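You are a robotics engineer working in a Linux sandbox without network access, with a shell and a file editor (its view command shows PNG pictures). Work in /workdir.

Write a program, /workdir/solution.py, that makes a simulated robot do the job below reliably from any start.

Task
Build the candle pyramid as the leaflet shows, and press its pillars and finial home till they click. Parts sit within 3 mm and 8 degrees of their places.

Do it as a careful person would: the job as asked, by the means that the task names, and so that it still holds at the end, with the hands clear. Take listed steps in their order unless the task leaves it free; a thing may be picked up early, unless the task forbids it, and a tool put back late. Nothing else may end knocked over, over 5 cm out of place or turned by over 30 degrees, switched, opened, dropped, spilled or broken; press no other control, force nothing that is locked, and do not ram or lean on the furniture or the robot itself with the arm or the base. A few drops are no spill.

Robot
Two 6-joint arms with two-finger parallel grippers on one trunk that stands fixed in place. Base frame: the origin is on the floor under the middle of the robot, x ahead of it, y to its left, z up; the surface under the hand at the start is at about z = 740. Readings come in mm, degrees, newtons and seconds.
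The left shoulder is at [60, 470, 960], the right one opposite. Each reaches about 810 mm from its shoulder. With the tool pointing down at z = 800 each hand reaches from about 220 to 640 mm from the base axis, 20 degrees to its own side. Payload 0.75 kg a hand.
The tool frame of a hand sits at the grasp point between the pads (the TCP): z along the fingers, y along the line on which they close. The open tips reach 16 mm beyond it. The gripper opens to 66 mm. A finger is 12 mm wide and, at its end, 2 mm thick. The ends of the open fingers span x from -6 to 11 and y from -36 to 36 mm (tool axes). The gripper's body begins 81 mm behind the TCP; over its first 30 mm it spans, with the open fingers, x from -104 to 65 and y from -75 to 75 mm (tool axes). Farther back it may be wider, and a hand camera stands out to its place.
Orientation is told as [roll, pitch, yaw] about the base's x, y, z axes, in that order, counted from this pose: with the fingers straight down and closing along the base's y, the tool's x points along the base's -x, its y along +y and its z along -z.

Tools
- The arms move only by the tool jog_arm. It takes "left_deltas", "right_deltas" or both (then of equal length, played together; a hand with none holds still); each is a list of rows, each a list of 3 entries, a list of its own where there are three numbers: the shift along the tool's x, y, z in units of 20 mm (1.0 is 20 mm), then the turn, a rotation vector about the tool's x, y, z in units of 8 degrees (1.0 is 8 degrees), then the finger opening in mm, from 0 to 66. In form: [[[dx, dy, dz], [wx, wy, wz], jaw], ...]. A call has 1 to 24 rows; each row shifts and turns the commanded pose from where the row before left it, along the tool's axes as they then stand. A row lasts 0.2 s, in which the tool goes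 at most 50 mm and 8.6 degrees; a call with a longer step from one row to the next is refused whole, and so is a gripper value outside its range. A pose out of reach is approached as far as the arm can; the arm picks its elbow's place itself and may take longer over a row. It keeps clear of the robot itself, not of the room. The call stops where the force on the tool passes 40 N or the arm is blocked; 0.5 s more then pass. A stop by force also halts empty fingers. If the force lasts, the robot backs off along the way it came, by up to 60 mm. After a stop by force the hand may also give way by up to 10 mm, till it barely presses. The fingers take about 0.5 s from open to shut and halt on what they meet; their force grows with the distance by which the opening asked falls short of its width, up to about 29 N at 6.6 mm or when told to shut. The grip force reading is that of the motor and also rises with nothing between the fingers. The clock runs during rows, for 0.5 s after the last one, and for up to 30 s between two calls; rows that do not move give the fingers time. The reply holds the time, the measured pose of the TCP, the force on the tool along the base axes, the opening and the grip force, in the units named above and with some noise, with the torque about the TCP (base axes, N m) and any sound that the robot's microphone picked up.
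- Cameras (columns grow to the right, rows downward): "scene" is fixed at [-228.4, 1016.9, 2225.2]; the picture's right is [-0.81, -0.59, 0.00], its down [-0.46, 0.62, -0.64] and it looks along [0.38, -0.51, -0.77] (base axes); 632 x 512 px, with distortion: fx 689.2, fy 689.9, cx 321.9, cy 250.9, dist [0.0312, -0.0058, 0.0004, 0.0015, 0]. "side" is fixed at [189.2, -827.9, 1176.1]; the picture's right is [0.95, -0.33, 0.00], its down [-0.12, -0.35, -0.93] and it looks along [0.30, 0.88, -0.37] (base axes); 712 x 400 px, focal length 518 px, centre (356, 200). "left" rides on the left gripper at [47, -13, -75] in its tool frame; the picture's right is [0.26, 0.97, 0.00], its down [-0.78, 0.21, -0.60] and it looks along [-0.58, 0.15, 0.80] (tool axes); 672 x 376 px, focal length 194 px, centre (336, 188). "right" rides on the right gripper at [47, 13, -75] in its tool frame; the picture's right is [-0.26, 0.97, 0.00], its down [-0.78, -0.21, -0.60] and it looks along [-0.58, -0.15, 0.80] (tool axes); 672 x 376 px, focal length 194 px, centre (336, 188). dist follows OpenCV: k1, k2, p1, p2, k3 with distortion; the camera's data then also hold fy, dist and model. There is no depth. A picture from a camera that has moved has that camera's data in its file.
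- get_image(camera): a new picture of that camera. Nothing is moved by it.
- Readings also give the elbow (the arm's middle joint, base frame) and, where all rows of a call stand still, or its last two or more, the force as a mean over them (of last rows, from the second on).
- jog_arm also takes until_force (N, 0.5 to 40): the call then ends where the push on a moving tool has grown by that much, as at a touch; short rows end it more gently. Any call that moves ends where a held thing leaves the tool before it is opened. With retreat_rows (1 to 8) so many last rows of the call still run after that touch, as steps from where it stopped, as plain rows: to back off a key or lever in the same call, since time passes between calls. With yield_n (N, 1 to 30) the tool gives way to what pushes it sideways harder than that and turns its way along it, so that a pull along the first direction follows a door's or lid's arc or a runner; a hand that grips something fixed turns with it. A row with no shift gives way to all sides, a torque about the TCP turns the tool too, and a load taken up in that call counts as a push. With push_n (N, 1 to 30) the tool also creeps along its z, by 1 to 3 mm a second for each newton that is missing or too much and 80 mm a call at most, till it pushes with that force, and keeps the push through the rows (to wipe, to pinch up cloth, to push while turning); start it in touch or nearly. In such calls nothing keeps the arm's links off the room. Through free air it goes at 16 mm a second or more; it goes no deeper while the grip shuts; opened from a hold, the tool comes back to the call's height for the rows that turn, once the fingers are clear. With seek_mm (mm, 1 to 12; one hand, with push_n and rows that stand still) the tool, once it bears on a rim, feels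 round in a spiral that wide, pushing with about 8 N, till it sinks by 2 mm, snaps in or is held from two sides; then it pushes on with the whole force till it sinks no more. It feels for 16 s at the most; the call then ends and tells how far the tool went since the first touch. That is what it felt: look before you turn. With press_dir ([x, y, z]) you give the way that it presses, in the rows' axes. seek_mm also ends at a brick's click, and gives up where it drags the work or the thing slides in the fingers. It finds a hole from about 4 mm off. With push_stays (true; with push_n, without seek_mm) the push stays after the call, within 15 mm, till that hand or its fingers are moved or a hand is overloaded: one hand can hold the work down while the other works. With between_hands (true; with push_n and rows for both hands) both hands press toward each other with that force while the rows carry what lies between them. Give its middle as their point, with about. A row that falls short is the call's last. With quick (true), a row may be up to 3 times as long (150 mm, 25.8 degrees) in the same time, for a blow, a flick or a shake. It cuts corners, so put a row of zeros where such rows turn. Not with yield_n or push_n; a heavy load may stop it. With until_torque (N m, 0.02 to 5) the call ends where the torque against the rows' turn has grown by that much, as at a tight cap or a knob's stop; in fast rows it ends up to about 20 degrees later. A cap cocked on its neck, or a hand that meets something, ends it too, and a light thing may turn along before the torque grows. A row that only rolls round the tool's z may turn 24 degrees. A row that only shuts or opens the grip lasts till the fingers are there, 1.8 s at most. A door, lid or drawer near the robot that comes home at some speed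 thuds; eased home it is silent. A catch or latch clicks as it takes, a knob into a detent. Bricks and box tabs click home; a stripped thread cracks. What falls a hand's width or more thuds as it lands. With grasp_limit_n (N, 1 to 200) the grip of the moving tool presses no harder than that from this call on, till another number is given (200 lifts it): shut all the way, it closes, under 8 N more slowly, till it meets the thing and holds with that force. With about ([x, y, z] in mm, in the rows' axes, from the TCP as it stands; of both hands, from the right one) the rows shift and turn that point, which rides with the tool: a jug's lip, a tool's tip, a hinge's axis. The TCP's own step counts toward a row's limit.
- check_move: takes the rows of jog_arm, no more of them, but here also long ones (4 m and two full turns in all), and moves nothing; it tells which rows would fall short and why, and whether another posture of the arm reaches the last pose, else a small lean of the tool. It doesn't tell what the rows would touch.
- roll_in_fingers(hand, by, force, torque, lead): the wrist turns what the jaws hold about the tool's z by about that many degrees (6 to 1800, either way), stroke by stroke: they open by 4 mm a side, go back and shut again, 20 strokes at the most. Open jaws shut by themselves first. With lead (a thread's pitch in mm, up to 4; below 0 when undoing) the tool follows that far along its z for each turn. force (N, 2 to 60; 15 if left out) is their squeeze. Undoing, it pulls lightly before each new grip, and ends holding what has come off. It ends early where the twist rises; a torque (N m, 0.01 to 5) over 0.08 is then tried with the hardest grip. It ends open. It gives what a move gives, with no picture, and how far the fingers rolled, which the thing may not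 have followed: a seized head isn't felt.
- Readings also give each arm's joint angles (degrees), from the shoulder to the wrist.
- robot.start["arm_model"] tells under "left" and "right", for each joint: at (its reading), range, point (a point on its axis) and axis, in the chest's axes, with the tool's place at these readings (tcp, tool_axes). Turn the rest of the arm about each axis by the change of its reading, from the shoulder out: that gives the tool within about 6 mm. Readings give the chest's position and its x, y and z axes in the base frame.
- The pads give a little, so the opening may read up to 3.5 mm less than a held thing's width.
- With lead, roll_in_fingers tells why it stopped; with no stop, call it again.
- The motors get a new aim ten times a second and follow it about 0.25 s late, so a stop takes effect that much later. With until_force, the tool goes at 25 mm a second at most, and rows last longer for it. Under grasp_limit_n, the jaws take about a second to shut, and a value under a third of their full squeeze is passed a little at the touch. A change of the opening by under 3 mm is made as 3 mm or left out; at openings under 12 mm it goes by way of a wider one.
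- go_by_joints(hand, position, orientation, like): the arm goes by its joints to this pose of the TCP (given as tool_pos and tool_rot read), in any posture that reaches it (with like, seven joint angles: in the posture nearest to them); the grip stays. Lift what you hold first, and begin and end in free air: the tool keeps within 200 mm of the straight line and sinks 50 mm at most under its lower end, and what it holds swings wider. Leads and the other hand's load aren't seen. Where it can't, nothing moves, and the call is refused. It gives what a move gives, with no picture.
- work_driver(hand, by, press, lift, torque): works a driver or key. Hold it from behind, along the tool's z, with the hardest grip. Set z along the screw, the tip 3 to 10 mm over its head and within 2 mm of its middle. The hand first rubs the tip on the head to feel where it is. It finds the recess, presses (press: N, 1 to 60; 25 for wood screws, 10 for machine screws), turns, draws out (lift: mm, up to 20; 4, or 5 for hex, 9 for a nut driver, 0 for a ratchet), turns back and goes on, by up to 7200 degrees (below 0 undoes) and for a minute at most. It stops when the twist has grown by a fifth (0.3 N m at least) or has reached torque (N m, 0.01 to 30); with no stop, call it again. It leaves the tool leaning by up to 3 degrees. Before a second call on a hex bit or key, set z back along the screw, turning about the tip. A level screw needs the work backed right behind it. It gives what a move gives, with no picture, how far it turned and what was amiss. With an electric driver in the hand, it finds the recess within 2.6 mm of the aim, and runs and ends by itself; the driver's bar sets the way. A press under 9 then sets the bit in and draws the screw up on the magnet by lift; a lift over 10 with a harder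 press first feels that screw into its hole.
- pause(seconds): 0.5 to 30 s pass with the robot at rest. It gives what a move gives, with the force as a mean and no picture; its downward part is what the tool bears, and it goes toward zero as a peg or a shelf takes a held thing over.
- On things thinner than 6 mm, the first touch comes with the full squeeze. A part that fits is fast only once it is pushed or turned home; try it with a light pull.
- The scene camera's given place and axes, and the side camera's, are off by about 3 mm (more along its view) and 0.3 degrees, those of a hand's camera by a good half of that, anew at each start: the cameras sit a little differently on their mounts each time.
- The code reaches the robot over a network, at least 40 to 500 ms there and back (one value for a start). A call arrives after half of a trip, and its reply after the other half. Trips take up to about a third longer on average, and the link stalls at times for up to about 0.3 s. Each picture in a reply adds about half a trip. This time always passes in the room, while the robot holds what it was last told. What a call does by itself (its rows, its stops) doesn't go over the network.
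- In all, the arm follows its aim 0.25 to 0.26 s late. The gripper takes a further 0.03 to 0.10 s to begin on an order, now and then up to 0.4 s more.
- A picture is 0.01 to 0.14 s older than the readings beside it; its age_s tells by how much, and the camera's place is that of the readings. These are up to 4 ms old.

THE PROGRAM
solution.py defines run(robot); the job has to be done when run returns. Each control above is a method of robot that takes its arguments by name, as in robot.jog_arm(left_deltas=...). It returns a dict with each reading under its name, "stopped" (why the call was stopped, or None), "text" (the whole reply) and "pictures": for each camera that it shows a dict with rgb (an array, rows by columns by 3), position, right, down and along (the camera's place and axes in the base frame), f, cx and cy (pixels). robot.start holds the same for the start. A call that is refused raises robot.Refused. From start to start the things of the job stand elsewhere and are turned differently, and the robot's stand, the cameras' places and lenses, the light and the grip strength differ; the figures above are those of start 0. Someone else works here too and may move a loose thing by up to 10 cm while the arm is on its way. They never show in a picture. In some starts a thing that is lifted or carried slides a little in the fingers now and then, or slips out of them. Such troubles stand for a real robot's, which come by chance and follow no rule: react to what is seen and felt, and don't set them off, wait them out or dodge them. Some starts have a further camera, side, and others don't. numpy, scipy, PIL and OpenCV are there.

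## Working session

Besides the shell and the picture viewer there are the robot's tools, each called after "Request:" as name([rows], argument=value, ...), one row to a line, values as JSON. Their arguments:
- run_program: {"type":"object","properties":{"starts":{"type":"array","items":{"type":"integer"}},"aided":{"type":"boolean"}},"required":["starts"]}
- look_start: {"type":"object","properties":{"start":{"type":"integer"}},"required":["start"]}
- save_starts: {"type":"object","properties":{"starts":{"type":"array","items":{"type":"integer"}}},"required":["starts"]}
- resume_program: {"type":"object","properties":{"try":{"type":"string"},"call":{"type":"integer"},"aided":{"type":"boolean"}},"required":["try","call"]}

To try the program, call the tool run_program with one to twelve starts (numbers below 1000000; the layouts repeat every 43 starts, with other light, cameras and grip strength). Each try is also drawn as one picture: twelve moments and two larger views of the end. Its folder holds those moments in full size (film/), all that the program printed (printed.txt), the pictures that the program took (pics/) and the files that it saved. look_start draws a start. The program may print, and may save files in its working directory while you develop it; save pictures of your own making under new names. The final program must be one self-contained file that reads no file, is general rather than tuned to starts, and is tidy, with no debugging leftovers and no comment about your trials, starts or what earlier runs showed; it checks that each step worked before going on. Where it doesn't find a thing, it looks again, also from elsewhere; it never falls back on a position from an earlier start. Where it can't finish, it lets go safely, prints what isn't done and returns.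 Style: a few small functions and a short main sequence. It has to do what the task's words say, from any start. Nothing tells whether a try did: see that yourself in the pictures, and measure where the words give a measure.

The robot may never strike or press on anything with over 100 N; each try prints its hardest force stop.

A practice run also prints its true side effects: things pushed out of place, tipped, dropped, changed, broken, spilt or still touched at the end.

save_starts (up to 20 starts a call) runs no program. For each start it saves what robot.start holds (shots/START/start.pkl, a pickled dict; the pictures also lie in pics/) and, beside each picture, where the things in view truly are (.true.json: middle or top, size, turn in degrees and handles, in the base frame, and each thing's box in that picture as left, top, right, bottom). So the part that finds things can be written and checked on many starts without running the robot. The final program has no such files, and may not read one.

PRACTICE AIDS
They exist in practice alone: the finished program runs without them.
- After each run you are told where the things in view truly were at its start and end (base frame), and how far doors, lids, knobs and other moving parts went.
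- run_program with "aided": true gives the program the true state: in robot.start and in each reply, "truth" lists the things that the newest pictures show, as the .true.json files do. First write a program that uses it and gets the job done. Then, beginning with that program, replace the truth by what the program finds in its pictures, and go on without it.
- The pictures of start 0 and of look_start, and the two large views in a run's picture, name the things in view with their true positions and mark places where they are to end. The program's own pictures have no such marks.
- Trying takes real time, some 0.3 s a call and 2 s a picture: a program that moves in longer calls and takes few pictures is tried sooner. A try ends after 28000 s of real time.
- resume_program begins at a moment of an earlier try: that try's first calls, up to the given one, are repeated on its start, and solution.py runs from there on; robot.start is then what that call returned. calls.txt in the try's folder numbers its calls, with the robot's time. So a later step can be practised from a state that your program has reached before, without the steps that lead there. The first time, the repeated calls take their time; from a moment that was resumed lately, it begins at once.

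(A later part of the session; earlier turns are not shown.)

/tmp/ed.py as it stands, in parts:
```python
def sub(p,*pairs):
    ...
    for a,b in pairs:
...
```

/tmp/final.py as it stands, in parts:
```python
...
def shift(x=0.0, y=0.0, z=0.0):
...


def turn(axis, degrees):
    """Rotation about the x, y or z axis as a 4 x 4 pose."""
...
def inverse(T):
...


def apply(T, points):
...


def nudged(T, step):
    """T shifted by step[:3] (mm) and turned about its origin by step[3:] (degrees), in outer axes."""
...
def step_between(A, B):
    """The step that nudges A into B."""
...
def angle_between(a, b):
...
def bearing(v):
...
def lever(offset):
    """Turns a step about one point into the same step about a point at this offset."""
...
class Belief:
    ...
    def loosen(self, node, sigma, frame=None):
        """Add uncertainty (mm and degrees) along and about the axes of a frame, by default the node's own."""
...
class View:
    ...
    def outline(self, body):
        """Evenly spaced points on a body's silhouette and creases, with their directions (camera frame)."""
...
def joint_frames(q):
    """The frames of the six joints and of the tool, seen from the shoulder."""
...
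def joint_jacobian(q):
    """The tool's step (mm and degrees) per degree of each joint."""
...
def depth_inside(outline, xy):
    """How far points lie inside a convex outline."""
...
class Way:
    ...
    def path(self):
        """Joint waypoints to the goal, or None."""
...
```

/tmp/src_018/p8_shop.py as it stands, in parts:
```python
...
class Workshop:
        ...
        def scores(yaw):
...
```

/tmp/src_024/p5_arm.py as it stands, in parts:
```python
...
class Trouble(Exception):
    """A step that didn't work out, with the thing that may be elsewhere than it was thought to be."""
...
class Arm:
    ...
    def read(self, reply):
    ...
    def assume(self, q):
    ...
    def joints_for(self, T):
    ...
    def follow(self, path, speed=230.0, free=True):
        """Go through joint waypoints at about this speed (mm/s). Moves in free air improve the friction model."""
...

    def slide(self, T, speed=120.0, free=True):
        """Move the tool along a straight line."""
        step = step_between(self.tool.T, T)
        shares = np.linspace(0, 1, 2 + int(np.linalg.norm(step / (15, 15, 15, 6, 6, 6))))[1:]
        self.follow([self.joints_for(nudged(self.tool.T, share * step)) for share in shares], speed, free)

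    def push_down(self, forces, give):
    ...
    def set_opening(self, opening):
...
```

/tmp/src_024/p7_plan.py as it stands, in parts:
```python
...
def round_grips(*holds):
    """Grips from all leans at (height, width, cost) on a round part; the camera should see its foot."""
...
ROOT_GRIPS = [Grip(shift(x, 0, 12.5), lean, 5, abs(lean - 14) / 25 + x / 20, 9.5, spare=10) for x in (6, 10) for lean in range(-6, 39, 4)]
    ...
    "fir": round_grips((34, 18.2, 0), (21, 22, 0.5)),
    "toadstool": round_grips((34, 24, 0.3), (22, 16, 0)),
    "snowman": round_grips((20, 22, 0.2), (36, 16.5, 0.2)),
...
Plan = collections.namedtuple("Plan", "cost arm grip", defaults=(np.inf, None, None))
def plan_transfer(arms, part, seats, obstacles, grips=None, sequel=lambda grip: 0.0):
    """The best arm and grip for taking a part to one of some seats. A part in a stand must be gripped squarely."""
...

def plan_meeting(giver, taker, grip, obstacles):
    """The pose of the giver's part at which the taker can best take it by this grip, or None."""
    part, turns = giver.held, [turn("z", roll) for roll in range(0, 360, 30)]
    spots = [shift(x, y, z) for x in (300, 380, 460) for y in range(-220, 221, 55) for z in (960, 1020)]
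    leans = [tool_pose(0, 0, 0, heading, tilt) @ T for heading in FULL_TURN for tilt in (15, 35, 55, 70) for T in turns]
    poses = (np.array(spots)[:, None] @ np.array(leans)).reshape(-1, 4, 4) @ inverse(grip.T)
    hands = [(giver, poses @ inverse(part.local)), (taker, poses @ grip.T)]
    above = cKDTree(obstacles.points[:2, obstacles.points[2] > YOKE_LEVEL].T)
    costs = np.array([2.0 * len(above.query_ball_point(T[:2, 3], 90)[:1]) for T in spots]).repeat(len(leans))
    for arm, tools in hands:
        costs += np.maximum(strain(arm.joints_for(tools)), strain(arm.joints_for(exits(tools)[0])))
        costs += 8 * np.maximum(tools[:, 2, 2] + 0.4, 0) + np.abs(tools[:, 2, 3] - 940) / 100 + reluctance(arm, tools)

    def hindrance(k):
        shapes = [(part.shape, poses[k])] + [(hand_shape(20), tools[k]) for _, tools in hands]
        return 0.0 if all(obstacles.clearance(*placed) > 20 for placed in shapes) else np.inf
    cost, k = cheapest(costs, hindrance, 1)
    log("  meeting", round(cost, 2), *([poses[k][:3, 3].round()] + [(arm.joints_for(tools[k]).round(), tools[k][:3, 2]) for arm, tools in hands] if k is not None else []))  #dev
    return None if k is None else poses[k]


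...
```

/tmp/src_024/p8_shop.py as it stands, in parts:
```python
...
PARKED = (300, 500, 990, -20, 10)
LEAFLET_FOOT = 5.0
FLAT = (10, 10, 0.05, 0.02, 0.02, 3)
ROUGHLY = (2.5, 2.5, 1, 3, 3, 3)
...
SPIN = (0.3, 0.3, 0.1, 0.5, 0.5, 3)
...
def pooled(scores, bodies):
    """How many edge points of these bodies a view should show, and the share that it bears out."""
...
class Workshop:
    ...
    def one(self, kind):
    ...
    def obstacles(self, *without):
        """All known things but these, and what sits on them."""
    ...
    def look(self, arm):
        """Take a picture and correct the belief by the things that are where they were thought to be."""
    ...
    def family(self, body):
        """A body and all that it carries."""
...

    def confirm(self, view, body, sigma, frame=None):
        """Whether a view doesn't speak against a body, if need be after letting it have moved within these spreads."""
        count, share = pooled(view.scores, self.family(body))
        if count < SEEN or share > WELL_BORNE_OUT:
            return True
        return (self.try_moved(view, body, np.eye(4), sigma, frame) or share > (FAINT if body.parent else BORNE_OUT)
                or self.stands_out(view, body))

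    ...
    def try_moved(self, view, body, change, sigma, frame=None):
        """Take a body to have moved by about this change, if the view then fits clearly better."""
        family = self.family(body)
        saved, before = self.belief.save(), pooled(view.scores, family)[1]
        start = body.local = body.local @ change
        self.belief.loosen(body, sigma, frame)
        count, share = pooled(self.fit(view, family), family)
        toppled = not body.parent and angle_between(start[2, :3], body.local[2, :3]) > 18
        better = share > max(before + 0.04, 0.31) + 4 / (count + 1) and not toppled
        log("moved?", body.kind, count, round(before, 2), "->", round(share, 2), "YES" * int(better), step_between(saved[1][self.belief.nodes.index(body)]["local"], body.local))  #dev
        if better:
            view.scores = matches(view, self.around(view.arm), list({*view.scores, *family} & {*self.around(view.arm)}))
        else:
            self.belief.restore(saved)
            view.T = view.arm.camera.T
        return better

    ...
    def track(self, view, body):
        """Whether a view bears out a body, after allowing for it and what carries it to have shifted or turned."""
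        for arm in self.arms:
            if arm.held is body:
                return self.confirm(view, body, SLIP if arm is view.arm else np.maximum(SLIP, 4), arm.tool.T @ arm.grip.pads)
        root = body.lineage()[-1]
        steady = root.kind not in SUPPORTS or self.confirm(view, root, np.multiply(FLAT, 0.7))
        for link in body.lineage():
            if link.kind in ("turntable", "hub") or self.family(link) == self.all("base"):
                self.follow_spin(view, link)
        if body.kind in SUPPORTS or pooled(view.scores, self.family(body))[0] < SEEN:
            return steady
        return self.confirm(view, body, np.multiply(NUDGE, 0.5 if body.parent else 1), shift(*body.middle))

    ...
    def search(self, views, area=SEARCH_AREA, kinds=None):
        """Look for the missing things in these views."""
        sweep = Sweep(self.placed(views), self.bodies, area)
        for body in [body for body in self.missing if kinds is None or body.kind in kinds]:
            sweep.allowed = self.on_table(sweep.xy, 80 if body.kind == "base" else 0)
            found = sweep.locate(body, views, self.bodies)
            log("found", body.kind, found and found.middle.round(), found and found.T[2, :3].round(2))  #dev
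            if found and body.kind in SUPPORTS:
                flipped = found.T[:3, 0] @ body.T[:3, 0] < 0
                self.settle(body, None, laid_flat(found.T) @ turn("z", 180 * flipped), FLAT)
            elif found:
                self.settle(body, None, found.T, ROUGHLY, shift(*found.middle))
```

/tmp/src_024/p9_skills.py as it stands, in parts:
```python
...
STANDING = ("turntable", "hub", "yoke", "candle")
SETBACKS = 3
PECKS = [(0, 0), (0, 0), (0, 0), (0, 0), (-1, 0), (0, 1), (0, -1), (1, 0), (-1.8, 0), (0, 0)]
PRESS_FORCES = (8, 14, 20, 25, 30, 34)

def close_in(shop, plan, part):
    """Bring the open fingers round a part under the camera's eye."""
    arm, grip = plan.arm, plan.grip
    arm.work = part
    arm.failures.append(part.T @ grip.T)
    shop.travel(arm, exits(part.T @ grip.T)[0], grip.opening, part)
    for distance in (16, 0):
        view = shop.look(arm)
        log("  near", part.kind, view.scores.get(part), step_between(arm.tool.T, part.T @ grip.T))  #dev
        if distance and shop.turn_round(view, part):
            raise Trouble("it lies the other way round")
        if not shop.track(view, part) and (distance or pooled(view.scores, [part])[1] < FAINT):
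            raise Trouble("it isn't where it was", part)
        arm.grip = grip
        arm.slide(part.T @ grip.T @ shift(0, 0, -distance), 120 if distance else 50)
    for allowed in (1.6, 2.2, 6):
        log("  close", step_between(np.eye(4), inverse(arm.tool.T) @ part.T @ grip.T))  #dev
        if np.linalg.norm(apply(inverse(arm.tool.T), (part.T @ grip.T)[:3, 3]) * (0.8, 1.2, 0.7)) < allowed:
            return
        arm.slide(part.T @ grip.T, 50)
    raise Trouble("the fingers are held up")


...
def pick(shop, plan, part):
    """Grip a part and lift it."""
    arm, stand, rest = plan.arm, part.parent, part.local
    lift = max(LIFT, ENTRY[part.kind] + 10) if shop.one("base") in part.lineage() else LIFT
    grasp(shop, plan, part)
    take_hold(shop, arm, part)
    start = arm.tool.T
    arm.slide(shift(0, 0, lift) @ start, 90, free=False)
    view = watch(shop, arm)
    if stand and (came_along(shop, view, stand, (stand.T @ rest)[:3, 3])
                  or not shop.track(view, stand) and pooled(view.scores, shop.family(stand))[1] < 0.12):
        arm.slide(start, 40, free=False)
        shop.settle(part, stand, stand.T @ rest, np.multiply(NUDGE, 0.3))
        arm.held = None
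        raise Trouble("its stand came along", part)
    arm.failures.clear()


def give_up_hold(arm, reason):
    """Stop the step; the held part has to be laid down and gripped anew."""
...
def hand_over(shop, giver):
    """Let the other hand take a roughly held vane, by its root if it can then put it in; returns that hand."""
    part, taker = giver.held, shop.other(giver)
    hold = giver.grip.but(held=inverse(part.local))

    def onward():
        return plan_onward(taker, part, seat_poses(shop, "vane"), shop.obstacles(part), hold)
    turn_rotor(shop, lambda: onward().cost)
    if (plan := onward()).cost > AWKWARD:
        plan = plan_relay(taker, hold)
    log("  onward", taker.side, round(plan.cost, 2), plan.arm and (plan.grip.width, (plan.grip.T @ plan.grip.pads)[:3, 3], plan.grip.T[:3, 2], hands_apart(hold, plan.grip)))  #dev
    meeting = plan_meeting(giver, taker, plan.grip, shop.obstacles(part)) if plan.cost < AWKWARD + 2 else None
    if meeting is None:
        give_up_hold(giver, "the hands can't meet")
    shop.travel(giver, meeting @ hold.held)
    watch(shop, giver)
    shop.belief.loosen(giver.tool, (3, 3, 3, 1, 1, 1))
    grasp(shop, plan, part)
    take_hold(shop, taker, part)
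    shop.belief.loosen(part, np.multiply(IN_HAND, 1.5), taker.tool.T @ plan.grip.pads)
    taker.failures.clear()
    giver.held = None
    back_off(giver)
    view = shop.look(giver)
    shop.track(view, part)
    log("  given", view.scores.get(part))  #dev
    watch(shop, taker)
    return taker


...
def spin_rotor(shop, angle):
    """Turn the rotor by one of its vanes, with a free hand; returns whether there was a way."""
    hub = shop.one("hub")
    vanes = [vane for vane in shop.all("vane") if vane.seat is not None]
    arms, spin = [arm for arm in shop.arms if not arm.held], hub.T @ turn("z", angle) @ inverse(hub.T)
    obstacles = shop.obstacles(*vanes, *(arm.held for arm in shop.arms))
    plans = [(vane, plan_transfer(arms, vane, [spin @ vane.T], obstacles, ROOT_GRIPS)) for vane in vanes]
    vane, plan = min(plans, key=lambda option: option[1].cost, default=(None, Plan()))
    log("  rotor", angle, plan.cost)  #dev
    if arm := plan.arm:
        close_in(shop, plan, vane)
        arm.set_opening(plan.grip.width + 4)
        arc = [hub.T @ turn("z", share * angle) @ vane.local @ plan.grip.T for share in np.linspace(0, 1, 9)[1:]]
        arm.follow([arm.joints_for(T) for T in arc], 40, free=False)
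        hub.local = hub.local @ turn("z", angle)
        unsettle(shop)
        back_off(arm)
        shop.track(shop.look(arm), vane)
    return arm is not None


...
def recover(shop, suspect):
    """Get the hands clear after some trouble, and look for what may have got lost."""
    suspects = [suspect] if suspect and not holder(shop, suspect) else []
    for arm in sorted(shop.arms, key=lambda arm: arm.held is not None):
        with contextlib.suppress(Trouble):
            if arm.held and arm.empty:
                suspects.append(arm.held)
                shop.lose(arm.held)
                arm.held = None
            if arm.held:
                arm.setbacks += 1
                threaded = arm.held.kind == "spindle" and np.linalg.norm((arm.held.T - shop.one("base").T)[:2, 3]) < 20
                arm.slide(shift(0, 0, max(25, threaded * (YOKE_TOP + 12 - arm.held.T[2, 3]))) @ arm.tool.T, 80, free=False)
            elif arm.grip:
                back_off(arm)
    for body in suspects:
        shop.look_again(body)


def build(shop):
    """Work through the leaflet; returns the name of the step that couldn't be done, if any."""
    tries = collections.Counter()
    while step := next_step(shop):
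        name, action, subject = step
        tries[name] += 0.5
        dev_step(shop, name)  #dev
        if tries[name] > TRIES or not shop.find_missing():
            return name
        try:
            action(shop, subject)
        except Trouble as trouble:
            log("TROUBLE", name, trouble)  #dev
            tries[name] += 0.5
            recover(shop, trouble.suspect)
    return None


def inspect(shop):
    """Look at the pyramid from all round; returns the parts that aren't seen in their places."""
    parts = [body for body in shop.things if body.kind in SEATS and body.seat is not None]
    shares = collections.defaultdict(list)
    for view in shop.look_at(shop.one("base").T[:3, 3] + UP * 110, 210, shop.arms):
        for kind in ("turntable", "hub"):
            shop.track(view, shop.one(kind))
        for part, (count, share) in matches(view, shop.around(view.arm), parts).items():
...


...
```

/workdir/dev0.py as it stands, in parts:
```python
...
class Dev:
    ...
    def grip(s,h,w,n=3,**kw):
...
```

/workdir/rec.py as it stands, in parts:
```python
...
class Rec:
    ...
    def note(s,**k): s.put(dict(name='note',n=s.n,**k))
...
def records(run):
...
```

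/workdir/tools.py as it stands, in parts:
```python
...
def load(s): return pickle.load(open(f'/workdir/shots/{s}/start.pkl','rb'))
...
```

View /workdir/v/a.png

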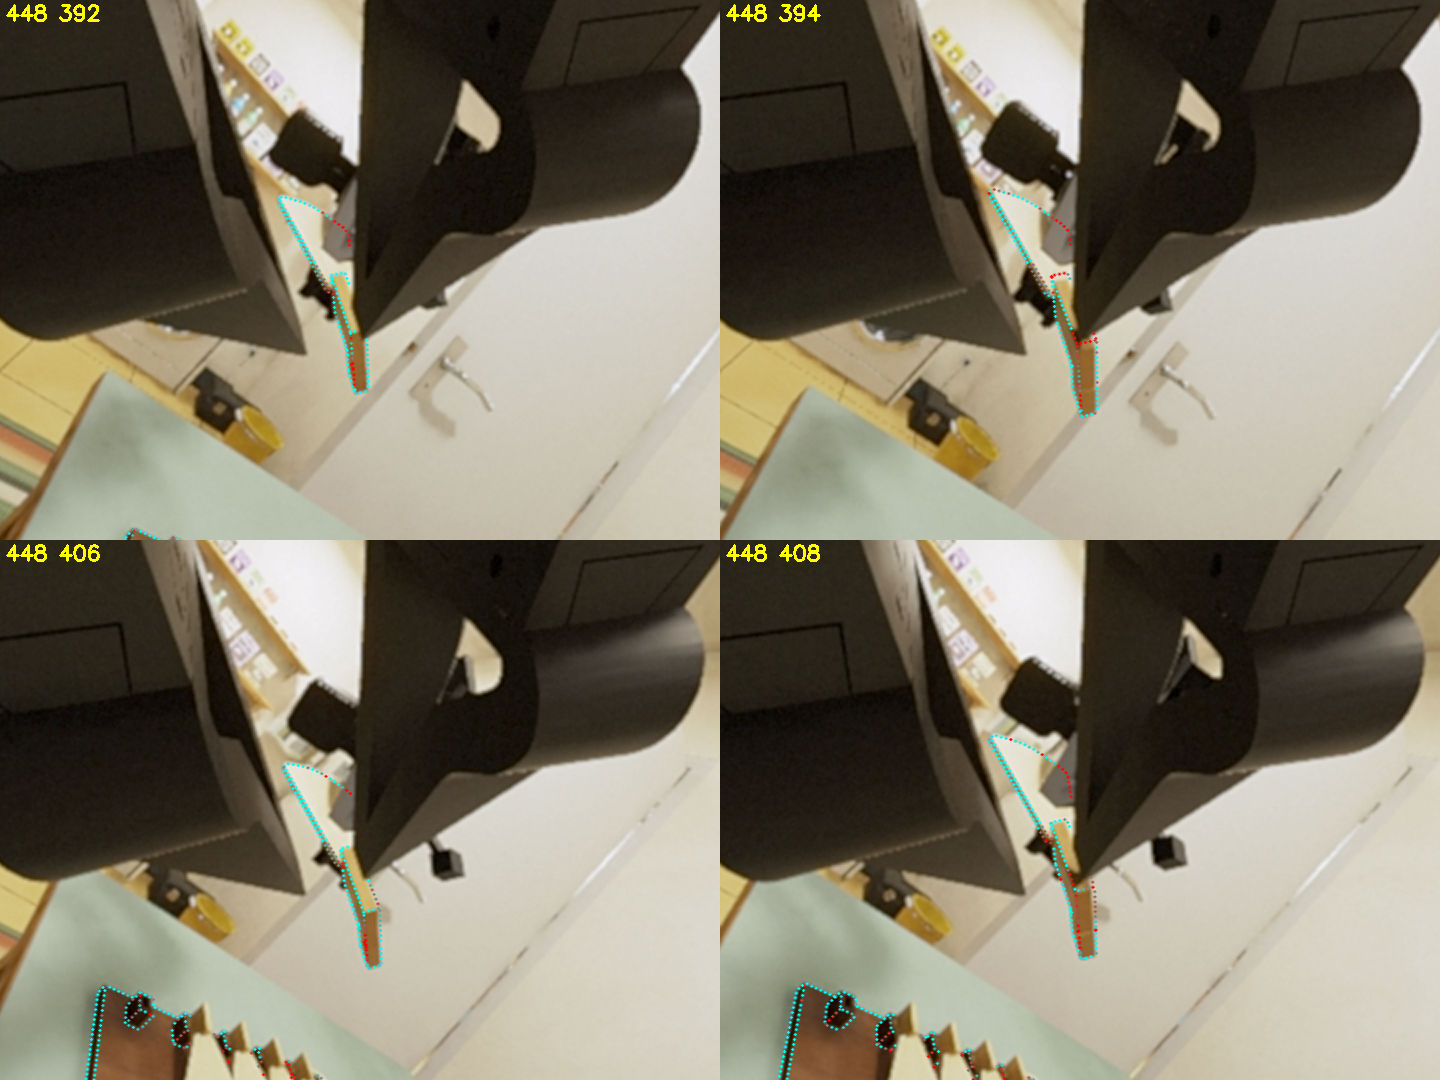

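```bash
cd /workdir; cat > /tmp/t86.py <<'E'
import sys;sys.path.insert(0,'/workdir')
from lib import *
G_=pickle.load(open('/tmp/go.pkl','rb'))
def B(q):
    J=joint_jacobian(q);p=joint_frames(q)[-1][:3,3]
    return np.linalg.solve(J,lever(p))
import inspect as I_
print(lever(np.array([1.,2,3])))
sd=np.array([.13,.19,.33,.25,.3,.3])
res={'joint':[], 'rigid':[], 'both':[]};mm={k:[] for k in res}
for run,L in G_.items():
    for side in ('left','right'):
        S=[r for r in L if r['side']==side];segs=[[]]
        for r in S:
            if r['free'] and abs(r['error']).max()>1.5: segs.append([])
            elif r['free']: segs[-1].append(r)
        for seg in segs:
            if len(seg)<40: continue
            y=np.array([r['error']+r['trim'][0]+r['heading']*r['trim'][1] for r in seg])
            Hh=np.array([np.diag(r['heading']) for r in seg]);Hj=np.array([np.eye(6) for r in seg]);Hr=np.array([B(r['q']) for r in seg])
            out=[]
            for nm,H in (('joint',np.concatenate([Hj,Hh],2)),('rigid',np.concatenate([Hr,Hh],2)),('both',np.concatenate([Hr,Hj,Hh],2))):
                A=(H/sd[None,:,None]).reshape(-1,H.shape[2]);x=np.linalg.lstsq(A,(y/sd).ravel(),rcond=None)[0];e=y-H@x
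                res[nm].append(e);m=np.array([(joint_jacobian(r['q'])@ee)[:3] for r,ee in zip(seg,e)]);mm[nm].append(m);out.append(np.sqrt((m**2).sum(1).mean()).round(1))
                if nm=='rigid': xr=x
            now=np.array([(joint_jacobian(r['q'])@r['error'])[:3] for r in seg])
            print(run,side,len(seg),'now',np.sqrt((now**2).sum(1).mean()).round(1),out,xr[:6].round(1))
for k in res: print(k,np.vstack(res[k]).std(0),np.vstack(mm[k]).std(0))
E
python3 /tmp/t86.py
```

```text
[[ 1.    0.    0.    0.    0.05 -0.03]
 [ 0.    1.    0.   -0.05  0.    0.02]
 [ 0.    0.    1.    0.03 -0.02  0.  ]
 [ 0.    0.    0.    1.    0.    0.  ]
 [ 0.    0.    0.    0.    1.    0.  ]
 [ 0.    0.    0.    0.    0.    1.  ]]
024_start442 left 150 now 2.2 [2.4, 2.4, 2.4] [ 0.2  0.3  0.3 -0.1 -0.2  0. ]
024_start442 right 196 now 2.5 [2.5, 2.5, 2.5] [ 0.4 -0.9  0.9  0.2 -0.1 -0. ]
024_start443 left 141 now 1.7 [1.6, 1.7, 1.6] [ 0.4  0.2 -0.6 -0.1 -0.1  0.1]
024_start443 right 157 now 2.0 [1.9, 1.8, 1.7] [-1.9  0.8 -0.9  0.3 -0.2 -0.1]
024_start444 left 53 now 2.1 [2.0, 1.8, 1.9] [ 0.8  0.2 -0.7 -0.2 -0.2  0. ]
024_start444 left 92 now 2.8 [2.7, 2.5, 2.4] [ 2.1  0.2  2.3 -0.1  0.4 -0.1]
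024_start444 right 92 now 2.7 [2.7, 2.5, 2.4] [-0.2 -1.3 -1.1  0.3 -0.3 -0. ]
024_start444 right 71 now 2.4 [2.0, 2.7, 1.9] [ 1.1 -0.8  4.2 -0.4  0.5  0.1]
024_start445 right 139 now 2.9 [2.7, 2.3, 2.3] [-3.2  0.7  0.6 -0.  -0.4  0.2]
024_start446 left 53 now 2.7 [2.3, 2.3, 2.2] [ 1.4 -0.3  1.9 -0.  -0.  -0.1]
024_start446 left 47 now 2.6 [2.5, 2.4, 2.3] [ 1.4 -0.4  0.3  0.2  0.1 -0.1]
024_start446 right 132 now 2.3 [2.4, 2.3, 2.2] [ 1.1 -1.  -1.9  0.2 -0.3  0.1]
024_start447 left 71 now 2.4 [2.1, 2.2, 2.1] [-0.2  0.5  0.4 -0.2 -0.2 -0.1]
024_start447 left 52 now 3.0 [2.9, 2.3, 2.1] [ 1.9  0.2  2.8 -0.6 -0.2  0.2]
024_start447 right 125 now 2.5 [2.4, 2.3, 2.3] [ 1.1 -1.2 -0.2  0.2 -0.2  0.1]
024_start448 left 67 now 2.2 [2.1, 2.2, 2.0] [ 0.3  1.1 -0.1 -0.1 -0.2 -0.1]
024_start448 left 56 now 2.8 [2.9, 2.0, 2.0] [ 0.7 -0.5  1.9  0.4 -0.3  0.3]
024_start448 right 77 now 1.8 [1.7, 1.8, 1.7] [ 0.3  0.2 -0.9  0.2 -0.2 -0. ]
024_start448 right 57 now 4.1 [4.6, 3.8, 3.7] [ 3.4 -1.4 -1.8  0.1  0.5 -0.1]
024_start448 right 41 now 6.1 [5.6, 5.2, 5.0] [ 1.1  1.5 -3.9  0.4 -0.  -1.2]
024_start449 left 149 now 2.5 [2.5, 2.4, 2.4] [-0.6 -0.4 -1.1 -0.2 -0.3 -0. ]
024_start449 right 194 now 2.8 [2.8, 2.4, 2.2] [-2.2 -1.5  1.9 -0.   0.1 -0. ]
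024_start450 left 76 now 2.2 [2.1, 2.1, 2.2] [-0.1  1.  -0.2 -0.1 -0.2  0. ]
024_start450 right 84 now 1.8 [1.8, 1.8, 1.7] [ 0.2 -0.9  0.5  0.2 -0.2 -0. ]
024_start450 right 51 now 2.1 [2.2, 2.0, 1.8] [ 0.1 -1.3  1.7  0.3  0.1 -0.2]
024_start451 left 148 now 1.7 [2.0, 2.0, 2.0] [-0.   0.6 -0.7 -0.1 -0.1 -0. ]
024_start451 right 130 now 1.9 [1.9, 1.9, 1.8] [-0.8  0.2 -0.1  0.2 -0.2 -0. ]
024_start452 left 73 now 1.8 [1.8, 1.6, 1.5] [ 0.1  0.5 -0.5 -0.2 -0.2 -0. ]
024_start452 left 106 now 2.3 [2.2, 2.1, 2.0] [ 0.7  0.1 -0.5 -0.3 -0.2 -0.1]
024_start452 right 168 now 2.1 [2.1, 2.3, 2.0] [ 0.8 -0.7 -1.1 -0.2 -0.2  0.1]
024_start453 left 52 now 2.0 [2.0, 1.9, 1.8] [ 0.8 -0.4 -0.7 -0.1 -0.3  0.1]
024_start453 left 72 now 2.5 [2.1, 1.9, 1.9] [-1.3  0.6 -0.7 -0.1 -0.2  0.1]
024_start453 right 187 now 2.4 [2.7, 2.5, 2.4] [ 1.4  0.1  0.8  0.2 -0.2 -0. ]
020_start430 left 155 now 1.9 [2.1, 2.0, 1.9] [ 1.  -0.5  0.4 -0.1 -0.2 -0.1]
020_start430 right 116 now 1.8 [1.8, 1.7, 1.6] [ 1.5 -0.8 -0.7  0.3 -0.3  0.1]
020_start431 left 89 now 2.0 [2.2, 2.1, 2.0] [-0.9  0.6 -0.6 -0.2 -0.1  0.1]
020_start431 right 178 now 2.3 [2.7, 2.8, 2.7] [-0.8  0.4 -0.5  0.2 -0.1 -0. ]
020_start432 left 135 now 2.4 [2.4, 2.5, 2.3] [-0.4 -1.1  0.1 -0.1 -0.1  0.1]
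020_start432 right 126 now 2.0 [2.1, 2.0, 2.0] [ 0.8 -0.4 -0.2  0.3 -0.2 -0. ]
020_start433 left 176 now 2.6 [2.6, 2.6, 2.6] [ 0.4 -0.4  0.1 -0.2 -0.2 -0. ]
020_start433 right 146 now 1.8 [1.9, 2.0, 1.8] [ 0.2 -0.2  0.1  0.3 -0.1  0. ]
020_start434 left 111 now 2.2 [2.1, 2.5, 2.1] [ 0.7  0.5  0.3 -0.1 -0.2 -0. ]
020_start434 left 57 now 2.3 [2.4, 2.3, 2.3] [ 3.3  1.1  2.6 -0.1 -0.1 -0.2]
020_start434 right 136 now 2.6 [2.4, 2.5, 2.4] [ 0.4 -0.5  0.9  0.2 -0.1 -0. ]
020_start435 left 77 now 2.3 [2.1, 2.1, 2.1] [-0.3 -0.  -0.5 -0.2 -0.2  0. ]
020_start435 left 62 now 2.3 [1.9, 1.7, 1.8] [-1.1  0.4  0.5  0.2  0.1 -0.1]
020_start435 right 173 now 2.2 [2.3, 2.2, 2.1] [ 0.9  0.4 -0.3  0.3 -0.1 -0. ]
020_start436 left 111 now 3.0 [2.8, 2.1, 2.0] [ 0.7 -1.3  1.9 -0.4  0.1 -0.1]
020_start436 right 65 now 2.3 [2.1, 2.2, 2.1] [ 0.4 -1.  -0.1  0.1 -0.2 -0. ]
020_start436 right 87 now 2.5 [2.7, 2.1, 2.0] [ 3.2 -0.8 -1.9  0.3 -0.1  0.2]
020_start437 left 45 now 2.4 [2.2, 2.2, 2.1] [-0.1 -0.9 -0.2 -0.2 -0.2  0.2]
020_start437 left 72 now 3.3 [2.9, 2.3, 2.3] [-2.6  1.   1.2 -0.6 -0.5  0.1]
020_start437 right 117 now 2.5 [2.5, 2.1, 2.0] [ 3.2  0.9  2.2  0.1  0.3 -0.1]
020_start438 left 55 now 1.5 [1.4, 1.5, 1.4] [ 0.5 -0.3  0.1 -0.1 -0.2 -0. ]
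020_start438 left 60 now 2.3 [2.1, 1.7, 1.7] [ 1.7 -0.1 -3.3 -0.2 -0.2 -0.1]
020_start438 right 120 now 1.7 [1.8, 1.8, 1.7] [ 0.9  0.4  0.6  0.2 -0.1 -0.1]
020_start439 left 156 now 2.0 [2.2, 2.1, 2.1] [ 0.3 -0.5 -0.5 -0.2 -0.2 -0. ]
020_start439 right 149 now 1.7 [1.6, 1.6, 1.5] [ 0.5  0.2 -0.3  0.1 -0.3  0. ]
020_start440 left 222 now 2.1 [2.0, 1.9, 1.8] [-0.5  1.3 -0.5  0.  -0.2 -0.1]
020_start440 right 134 now 1.9 [2.2, 2.5, 2.0] [ 0.6  0.   2.1  0.1  0.  -0. ]
020_start441 left 116 now 2.2 [2.1, 2.1, 2.1] [-0.5  0.1  0.3 -0.1 -0.2 -0.1]
020_start441 right 173 now 2.2 [2.3, 2.0, 2.0] [-1.8 -0.  -0.9  0.3 -0.3 -0.1]
joint [0.16 0.24 0.39 0.24 0.31 0.31] [1.25 1.11 1.63]
rigid [0.14 0.21 0.35 0.21 0.29 0.27] [1.13 1.05 1.54]
both [0.14 0.21 0.35 0.2  0.28 0.26] [1.13 0.99 1.52]
```

```bash
cd /workdir; cat > /tmp/t87.py <<'E'
import sys;sys.path.insert(0,'/workdir')
from lib import *
G_=pickle.load(open('/tmp/go.pkl','rb'))
seqs=[]
for run,L in G_.items():
    for side in ('left','right'):
        S=[r for r in L if r['side']==side]
        for r in S: r['J']=joint_jacobian(r['q'])[:3]
        seqs.append(S)
def sim(g,rho,L,t0=0.2,t1=0.06):
    out=[]
    for S in seqs:
        c=np.zeros(6);q=S[0]['q'];tr=np.zeros((2,6))
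        for r in S:
            d=np.abs(r['q']-q).max();q=r['q'];c=c*np.exp(-d/L)
            if not r['free']: continue
            if abs(r['error']).max()>1.5: c*=0;tr=r['trim'].copy();continue
            raw=r['error']+r['trim'][0]+r['heading']*r['trim'][1]
            e=raw-tr[0]-r['heading']*tr[1]-c
            if d<8: out.append(np.linalg.norm(r['J']@e))
            tr+=np.clip(e,-.4,.4)*[t0+0*r['heading'],t1*r['heading']]
            c=rho*c+g*np.clip(e,-1,1)
    out=np.array(out);return np.sqrt((out**2).mean()).round(3),np.percentile(out,[50,90,99]).round(2)
print('now',sim(0,0,8))
for g,rho,L,t0 in ((.3,0,10,.2),(.3,.6,10,.2),(.3,.8,10,.1),(.4,.8,10,.1),(.4,.8,20,.1),(.4,.9,10,.05),(.5,.8,10,.05),(.4,1,10,.1),(.3,1,6,.1)):
    print(g,rho,L,t0,sim(g,rho,L,t0))
E
python3 /tmp/t87.py
```

```text
now (2.146, array([1.49, 3.14, 6.07]))
0.3 0 10 0.2 (2.014, array([1.41, 2.94, 5.65]))
0.3 0.6 10 0.2 (1.967, array([1.38, 2.89, 5.53]))
0.3 0.8 10 0.1 (2.002, array([1.4 , 2.91, 5.48]))
0.4 0.8 10 0.1 (1.97, array([1.39, 2.89, 5.48]))
0.4 0.8 20 0.1 (1.958, array([1.38, 2.88, 5.51]))
0.4 0.9 10 0.05 (2.041, array([1.45, 3.02, 5.61]))
0.5 0.8 10 0.05 (2.027, array([1.44, 3.01, 5.64]))
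0.4 1 10 0.1 (1.961, array([1.38, 2.9 , 5.47]))
0.3 1 6 0.1 (2.009, array([1.4 , 2.94, 5.51]))
```

```bash
cd /workdir; cat /tmp/ck.py; ls runs/024_start442/*.pkl | tr '\n' ' '; cat > /tmp/t88.py <<'E'
from ck import *
for n in (547,596,608,616,648):
    try: shop=pickle.load(open(f'/workdir/runs/024_start442/ck{n}.pkl','rb'))
    except Exception as e: print(n,e);continue
    b=shop.one('base');print(n,b.T[:2,3],bearing(b.T[:3,0]),bearing(shop.one('hub').T[:3,0]))
print(shop.outline.round().tolist())
E
cd /tmp; python3 t88.py; sed -n 1,112p /workdir/src/p6_fit.py
```

```text
from mock import *
def ckshop(run,s,n):
    shop=pickle.load(open(f'/workdir/runs/{run}_start{s}/ck{n}.pkl','rb'));M=Mock(shop)
    for a in shop.arms:a.robot=M
    def look(arm): M.t+=.7;return V()
    shop.look=look
    return shop,M
runs/024_start442/ck102.pkl runs/024_start442/ck121.pkl runs/024_start442/ck152.pkl runs/024_start442/ck172.pkl runs/024_start442/ck192.pkl runs/024_start442/ck216.pkl runs/024_start442/ck25.pkl runs/024_start442/ck250.pkl runs/024_start442/ck263.pkl runs/024_start442/ck284.pkl runs/024_start442/ck299.pkl runs/024_start442/ck321.pkl runs/024_start442/ck36.pkl runs/024_start442/ck376.pkl runs/024_start442/ck399.pkl runs/024_start442/ck446.pkl runs/024_start442/ck478.pkl runs/024_start442/ck499.pkl runs/024_start442/ck523.pkl runs/024_start442/ck547.pkl runs/024_start442/ck556.pkl runs/024_start442/ck563.pkl runs/024_start442/ck596.pkl runs/024_start442/ck599.pkl runs/024_start442/ck60.pkl runs/024_start442/ck608.pkl runs/024_start442/ck616.pkl runs/024_start442/ck648.pkl runs/024_start442/ck724.pkl runs/024_start442/ck740.pkl runs/024_start442/ck756.pkl runs/024_start442/ck81.pkl 547 [364.38  42.89] 121.15123690348177 -134.46059938396934
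596 [364.7   43.55] 121.33271746408823 -88.24568045058724
608 [340.46  -2.01] 94.19202839500058 -115.38773820843903
616 [340.46  -2.01] 94.19202839500058 -115.38778939641918
648 [339.73   1.07] 108.58348489955753 81.10333199553183
[[896.0, 596.0], [824.0, 600.0], [692.0, 604.0], [560.0, 604.0], [264.0, 596.0], [260.0, 592.0], [252.0, 504.0], [252.0, -216.0], [256.0, -512.0], [260.0, -536.0], [268.0, -576.0], [300.0, -580.0], [420.0, -584.0], [748.0, -584.0], [832.0, -580.0], [896.0, -576.0]]
# ---------------------------------------------------------------- fitting the model to pictures

def shape_errors(body, points, eye, camera):
    """The covariance of the error in a body's step that comes from its shape being a little unlike the model's.

    Distance and tilt toward the camera suffer most. Each look at a part in the camera's own hand would repeat
    that error, so such a look tells little more than where in the picture the part's foot is.
    """
    own, radius = body.parent is camera.parent and not body.kind.endswith("finger"), body.shape.radius
    foot = apply(body.T, UP * body.shape.low[:, 2].min())
    pivot = points[np.argsort(np.linalg.norm(points - foot, axis=1))[:6 if own else None]].mean(0)
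    distance, along = np.linalg.norm(pivot - eye), np.outer(unit(pivot - eye), unit(pivot - eye))
    error = 0.08 + 0.0006 * distance + 0.001 * radius
    doubt = 1.2 if own else 0.2 if isinstance(body.lineage()[-1], Body) else 0.5
    C = np.zeros((6, 6))
    C[:3, :3] = error ** 2 * np.eye(3) + (doubt * distance / radius) ** 2 * along
    C[3:, 3:] = np.degrees(1 / radius) ** 2 * (error ** 2 * np.eye(3) + (3 * doubt) ** 2 * (np.eye(3) - along))
    M = lever(body.middle - pivot)
    return M @ C @ M.T


def normal_equations(J, miss, trust, sigma, errors):
    """Information on a body's step from its edges, capped by what its shape's errors allow."""
    weight = trust / np.maximum(sigma, 0.9) ** 2
    H, g = (J.T * weight) @ J, (J.T * weight) @ miss
    cap = np.linalg.inv(np.eye(6) + H @ errors)
    return cap @ H, cap @ g


def usable_edges(view, bodies, wanted):
    """The wanted bodies' edges; of the fingers only the ends, whose shape is known well."""
    edges = Edges(view, bodies, [bodies.index(body) for body in wanted])
    for body in wanted:
        if body.kind.endswith("finger"):
            edges.keep((edges.body != bodies.index(body)) | (apply(inverse(body.T), edges.points)[:, 2] > -22))
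    return edges


def refine(belief, view, camera, bodies, wanted):
    """Correct all estimated poses till the wanted bodies' edges match the view."""
    total, H = np.zeros(len(belief.P)), 0 * belief.P
    for shrink in (1.0, 0.45, 0.2, 0.09, 0.04):
        view.T = camera.T
        edges = usable_edges(view, bodies, wanted)
        sigma, groups = np.zeros(len(edges.uv)), []
        for i in np.unique(edges.body):
            body, rows = bodies[i], edges.body == i
            G = belief.sensitivity(body, body.middle) - belief.sensitivity(camera, body.middle)
            J = edges.jacobian(view, body.middle)[rows]
            sigma[rows] = np.clip(1.3 * shrink * np.sqrt((J @ (G @ belief.P @ G.T) * J).sum(1).mean()), 0.8, 16)
            groups.append((rows, G, J, shape_errors(body, edges.points[rows], view.T[:3, 3], camera)))
        if not groups:
            return
        offset, strength = edges.evidence(view, np.maximum(sigma / 3, 1))
        step = np.zeros(len(total))
        for narrow in (1.0, 0.8, 0.65, 0.5):
            H, g = 0 * belief.P, 0 * total
            for rows, G, J, errors in groups:
                width = np.maximum(narrow * sigma[rows], 0.7)
                miss, trust = soft_match(offset[rows], strength[rows], J @ (G @ step), width)
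                A, b = normal_equations(J, miss, trust, width, errors)
                H, g = H + G.T @ A @ G, g + G.T @ b
            step += np.linalg.solve(np.eye(len(g)) + belief.P @ H, belief.P @ g - total - step)
        belief.correct(step)
        total += step
        if sigma.max() < 1.2 and shrink < 1:
            break
    P = np.linalg.solve(np.eye(len(H)) + belief.P @ H, belief.P)
    belief.P, view.T = (P + P.T) / 2, camera.T


def matches(view, bodies, wanted, sigma=0.8):
    """For each wanted body: how many edge points should be visible, and the share that the view bears out."""
    edges = usable_edges(view, bodies, wanted)
    if not len(edges.uv):
        return {body: (0, 0.0) for body in wanted}
    trust = soft_match(*edges.evidence(view), np.zeros(len(edges.uv)), sigma)[1]
    rows = {body: edges.body == bodies.index(body) for body in wanted}
    return {body: (own.sum(), trust[own].sum() / max(own.sum(), 1)) for body, own in rows.items()}


def fit_alone(body, views, others, sigmas=(3.0, 1.6, 0.9)):
    """Fit one body to several views whose poses are taken as true; returns the share of edges borne out."""
    prior = np.diag(1 / np.array([3, 3, 1.5, 5, 5, 7]) ** 2)
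    for sigma in sigmas:
        edges = [(Edges(view, [body] + others + view.hand, [0]), view) for view in views]
        parts = [(*e.evidence(view), e.jacobian(view, body.middle)) for e, view in edges if len(e.uv)]
        if not parts:
            return 0.0
        offset, strength, J = (np.concatenate(column) for column in zip(*parts))
        step = np.zeros(6)
        for width in np.geomspace(sigma, max(sigma / 2, 0.7), 5):
            miss, trust = soft_match(offset, strength, J @ step, width)
            step += np.linalg.solve((J.T * trust) @ J + prior, (J.T * trust) @ miss - prior @ step)
        body.local = nudged(body.local @ shift(*body.shape.middle), step) @ shift(*-body.shape.middle)
    return trust.sum() / (len(trust) + 10)


# ---------------------------------------------------------------- searching the table

SUPPORTS = {"left board": 8.0, "right board": 8.0, "base": DISC}
CELL, LEVEL = 4.0, 7.0
SEARCH_AREA = (200, 740, -660, 640)
RESTS = {
    "base": [UP], "left board": [UP], "right board": [UP], "leaflet": [UP],
    "turntable": [UP, (0.38, 0, 0.92)], "hub": [UP, (0.25, 0, 0.97)], "yoke": [UP],
    "fir": [UP, (1, 0, -0.14)], "toadstool": [UP, (1, 0, 0.21)], "snowman": [UP, (1, 0, -0.1)],
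    "finial": [UP, (1, 0, 0)], "candle": [UP, (1, 0, 0)], "pillar": [(1, 0, 0)], "spindle": [(1, 0, 0.09)],
    "vane": [(0.16, 0.99, 0), (0, 0.83, -0.55), (0.16, -0.99, 0.02), (0, -0.9, 0.4), (-0.12, -0.68, 0.72)],
}
PERIODS = {"base": 180, "turntable": 120, "hub": 60}
TWINS = {"vane": shift(0, 0, 21) @ turn("x", 180), "finial": shift(0, 0, 44) @ turn("x", 180),
```

```bash
cd /workdir; cat > /tmp/e1.py <<'E'
from ed import *
sub('p5_arm.py',
('''    def slide(self, T, speed=120.0, free=True):
        """Move the tool along a straight line."""
        step = step_between(self.tool.T, T)
        shares = np.linspace(0, 1, 2 + int(np.linalg.norm(step / (15, 15, 15, 6, 6, 6))))[1:]
        self.follow([self.joints_for(nudged(self.tool.T, share * step)) for share in shares], speed, free)
''','''    def can_trace(self, poses):
        """Whether the tool can go through a series of close poses without a joint's having to unwind."""
        return np.abs(np.diff(self.joints_for(np.array(poses)), axis=0)).max() < 90

    def trace(self, poses, speed, free):
        """Move the tool through a series of close poses."""
        if not self.can_trace([self.tool.T, *poses]):
            raise Trouble("out of reach")
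        self.follow([self.joints_for(T) for T in poses], speed, free)

    def slide(self, T, speed=120.0, free=True):
        """Move the tool along a straight line."""
        step = step_between(self.tool.T, T)
        shares = np.linspace(0, 1, 2 + int(np.linalg.norm(step / (15, 15, 15, 6, 6, 6))))[1:]
        self.trace([nudged(self.tool.T, share * step) for share in shares], speed, free)
'''))
sub('p7_plan.py',('round_grips((34, 24, 0.3), (22, 16, 0))','round_grips((34, 24, 0.3))'),
('''def plan_meeting(giver, taker, grip, obstacles):
    """The pose of the giver's part at which the taker can best take it by this grip, or None."""
''','''def plan_meeting(giver, taker, grip, obstacles, table):
    """The pose of the giver's part at which the taker can best take it by this grip, well over the table, or None."""
'''),
('for x in (300, 380, 460) for y','for x in (300, 345, 390, 460) for y'),
('''.repeat(len(leans))
''','''.repeat(len(leans))
    costs += np.maximum(70 - depth_inside(table, poses[:, :2, :3] @ part.shape.middle + poses[:, :2, 3]), 0) / 50
'''))
sub('p8_shop.py',
('''        self.belief.loosen(body, sigma, frame)
        count, share = pooled(self.fit''','''        self.belief.loosen(body, sigma, frame)
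        for part in family[1:]:
            if part.kind in SPINNING:
                self.belief.loosen(part, SPIN)
        count, share = pooled(self.fit'''),
('if link.kind in ("turntable", "hub") or','if link.kind in SPINNING or'),
('LEAFLET_FOOT = 5.0\n','SPINNING = ("turntable", "hub")\nLEAFLET_FOOT = 5.0\n'))
sub('p9_skills.py',
('for kind in ("turntable", "hub"):','for kind in SPINNING:'),
('plan.grip, shop.obstacles(part)) if plan.cost','plan.grip, shop.obstacles(part), shop.outline) if plan.cost'),
('''def close_in(shop, plan, part):''','''def line_up(arm, T):
    """Bring the fingers into line with a pose, just short of it; returns the aim that makes up for the arm's lag."""
    aim = T
    for share in (0, 0.6, 0.6):
        aside = T[:3, :2] @ apply(inverse(T), arm.tool.T[:3, 3])[:2]
        if np.linalg.norm(aside) < 3:
            break
        log("  aside", aside)  #dev
        aim = shift(*-share * aside) @ aim
        arm.slide(aim @ shift(0, 0, -JUST_SHORT), 50)
    return aim


def close_in(shop, plan, part):'''),
('for distance in (16, 0):','for distance in (JUST_SHORT, 0):'),
('''        arm.slide(part.T @ grip.T @ shift(0, 0, -distance), 120 if distance else 50)
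''','''        if distance:
            arm.slide(part.T @ grip.T @ shift(0, 0, -distance))
    arm.slide(line_up(arm, part.T @ grip.T), 50)
'''),
('SETBACKS = 3\n','SETBACKS, JUST_SHORT, ASKEW = 3, 16.0, 11.0\n'),
('''        raise Trouble("its stand came along", part)
''','''        raise Trouble("its stand came along", part)
    if part.kind == "vane" and angle_between(part.local[1, :3], plan.grip.held[:3, 1]) > ASKEW:
        log("  askew")  #dev
        arm.setbacks = SETBACKS
'''),
('''    """Grip a part and lift it."""''','''    """Grip a part and lift it. A vane that then hangs askew may fall out, so it is to be laid down again."""'''),
('''    plans = [(vane, plan_transfer(arms, vane, [spin @ vane.T], obstacles, ROOT_GRIPS)) for vane in vanes]
    vane, plan = min(plans, key=lambda option: option[1].cost, default=(None, Plan()))
''','''
    def arc(vane, grip):
        return [hub.T @ turn("z", share * angle) @ vane.local @ grip.T for share in np.linspace(0, 1, 9)]
    plans = [(vane, plan_transfer([arm], vane, [spin @ vane.T], obstacles, ROOT_GRIPS)) for vane in vanes for arm in arms]
    plans = [(vane, plan) for vane, plan in plans if plan.arm and plan.arm.can_trace(arc(vane, plan.grip))]
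    vane, plan = min(plans, key=lambda option: option[1].cost, default=(None, Plan()))
'''),
('''        arc = [hub.T @ turn("z", share * angle) @ vane.local @ plan.grip.T for share in np.linspace(0, 1, 9)[1:]]
        arm.follow([arm.joints_for(T) for T in arc], 40, free=False)
''','''        arm.trace(arc(vane, plan.grip)[1:], 40, free=False)
'''),
('''            if arm.held and arm.empty:
''','''            if arm.held:
                arm.set_opening(0)
            if arm.held and arm.empty:
'''),
('''            log("TROUBLE", name, trouble)  #dev
''','''            log("TROUBLE", name, trouble)  #dev
            print(f"Setback with {name}: {trouble}.")
'''))
E
cd /tmp; python3 e1.py; cat > /tmp/t89.py <<'E'
from ck import *
from rec import records
import importlib
run='024_start442'
pic=None
for r in records(run):
    if r['name']=='get_image' and r['n']==643: pic=r['reply']['pictures']['right']
    if r['name']=='note' and r['what']=='look' and r['n']==643: note=r;break
src_=open('/workdir/src/p8_shop.py').read();exec(src_,lib.G)
shop=pickle.load(open(f'/workdir/runs/{run}/ck616.pkl','rb'))
a=shop.arms[0];a.assume(note['q']);a.picture=lambda:pic
for f,s in zip(a.fingers,(1,-1)): f.local=shift(0,2*s)
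print(type(shop).try_moved.__code__.co_names)
v=shop.look(a);print(shop.track(v,shop.one('hub')),bearing(shop.one('base').T[:3,0]),bearing(shop.one('hub').T[:3,0]),[(b.kind,round(s[1],2)) for b,s in v.scores.items() if s[0]>18])
E
python3 t89.py
```

```text
('family', 'belief', 'save', 'pooled', 'scores', 'local', 'loosen', 'kind', 'SPINNING', 'SPIN', 'fit', 'parent', 'angle_between', 'max', 'log', 'round', 'int', 'step_between', 'nodes', 'index', 'matches', 'around', 'arm', 'list', 'restore', 'camera', 'T')
moved? base 1222.0 0.36 -> 0.37  [ 0.26 -0.37  0.   -0.   -0.    1.46]
moved? vane 46.0 0.17 -> 0.38  [ 0.34  0.75 -0.1  -3.27  0.61 -0.6 ]
moved? hub 1101.0 0.38 -> 0.39  [ -0.12  -0.06  -0.12  -1.8    1.07 119.61]
moved? hub 1055.0 0.38 -> 0.4  [-0.08 -0.43  0.06 -1.04  0.31  0.08]
True 108.24745396609475 -101.31445301761612 [('base', 0.3), ('hub', 0.32), ('vane', 0.17), ('vane', 0.49), ('vane', 0.4), ('vane', 0.28), ('vane', 0.34), ('left board', 0.66), ('yoke', 0.1), ('finger', 0.14), ('other finger', 0.25)]
```

```bash
cd /workdir; cat > /tmp/e2.py <<'E'
from ed import *
sub('p8_shop.py',
('''        for part in family[1:]:
            if part.kind in SPINNING:
                self.belief.loosen(part, SPIN)
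''','''        self.let_spin(body)
'''),
('''    def confirm(self, view''','''    def let_spin(self, body):
        """Allow for the round things on a body having spun when it was moved."""
        for part in self.family(body)[1:]:
            if part.kind in SPINNING:
                self.belief.loosen(part, np.multiply(SPIN, (1, 1, 1, 1, 1, 2.5)))

    def confirm(self, view'''),
('''@ turn("z", 180 * flipped), FLAT)
''','''@ turn("z", 180 * flipped), FLAT)
                self.let_spin(body)
'''))
E
cd /tmp; python3 e2.py; sed -i 's/^v=shop.look(a)/shop.let_spin(shop.one("base"));v=shop.look(a)/' t89.py; python3 t89.py; cd /workdir; sed -n '/^class Belief/,$p' src/p3z_nodes.py
```

```text
('family', 'belief', 'save', 'pooled', 'scores', 'local', 'loosen', 'let_spin', 'fit', 'parent', 'angle_between', 'max', 'log', 'kind', 'round', 'int', 'step_between', 'nodes', 'index', 'matches', 'around', 'arm', 'list', 'restore', 'camera', 'T')
moved? vane 46.0 0.18 -> 0.4 YES [ 0.28  0.74 -0.09 -3.56  0.34 -0.43]
True 94.38193366491085 -101.17096966679732 [('vane', 0.47), ('other finger', 0.26), ('vane', 0.37), ('vane', 0.29), ('yoke', 0.58), ('finger', 0.14), ('vane', 0.4), ('left board', 0.66), ('base', 0.41), ('vane', 0.51), ('hub', 0.36)]
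class Belief:
    """The joint uncertainty of all estimated poses: the covariance of a Kalman filter."""

    def __init__(self):
        self.nodes, self.P = [], np.zeros((0, 0))

    def reset(self, node, sigma, frame=None):
        """Forget what is known of a node's pose on its parent, but for these spreads."""
        if node not in self.nodes:
            node.slot = slice(len(self.P), len(self.P) + 6)
            self.nodes.append(node)
            self.P = np.pad(self.P, (0, 6))
        self.P[node.slot] = self.P[:, node.slot] = 0
        self.loosen(node, sigma, frame)
        return node

    def loosen(self, node, sigma, frame=None):
        """Add uncertainty (mm and degrees) along and about the axes of a frame, by default the node's own."""
        A = np.eye(6)
        if frame is not None:
            relative = inverse(node.T) @ frame
            A = lever(-relative[:3, 3]) @ np.kron(np.eye(2), relative[:3, :3])
        self.P[node.slot, node.slot] += A * np.square(sigma) @ A.T

    def attach(self, body, parent, T, sigma, frame=None):
        body.parent, body.local = parent, inverse(parent.T) @ T if parent else T
        return self.reset(body, sigma, frame)

    def fade(self, node, kept, sigma):
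        """Let a node's pose drift back toward its parent's, keeping this share of the difference."""
        node.local = nudged(np.eye(4), kept * step_between(np.eye(4), node.local))
        self.P[node.slot] *= kept
        self.P[:, node.slot] *= kept
        self.loosen(node, np.multiply(sigma, math.sqrt(1 - kept ** 2)))

    def sensitivity(self, node, point):
        """The node's step about a point per unit of each unknown."""
        G = np.zeros((6, len(self.P)))
        for link in node.lineage():
            if link.slot:
                G[:, link.slot] = lever(point - link.T[:3, 3]) @ link.spread()
        return G

    def correct(self, step):
        for node in self.nodes:
            node.correct(step[node.slot])

    def measure(self, row, miss, sigma):
        """Correct the belief by one measured value, which changes with the unknowns as this row tells."""
        gain = self.P @ row / (row @ self.P @ row + sigma ** 2)
        self.P -= np.outer(gain, row @ self.P)
        self.correct(gain * miss)

    def save(self):
        return self.P.copy(), [vars(node).copy() for node in self.nodes]

    def restore(self, saved):
        self.P = saved[0].copy()
        for node, fields in zip(self.nodes, saved[1]):
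            vars(node).update(fields)
```

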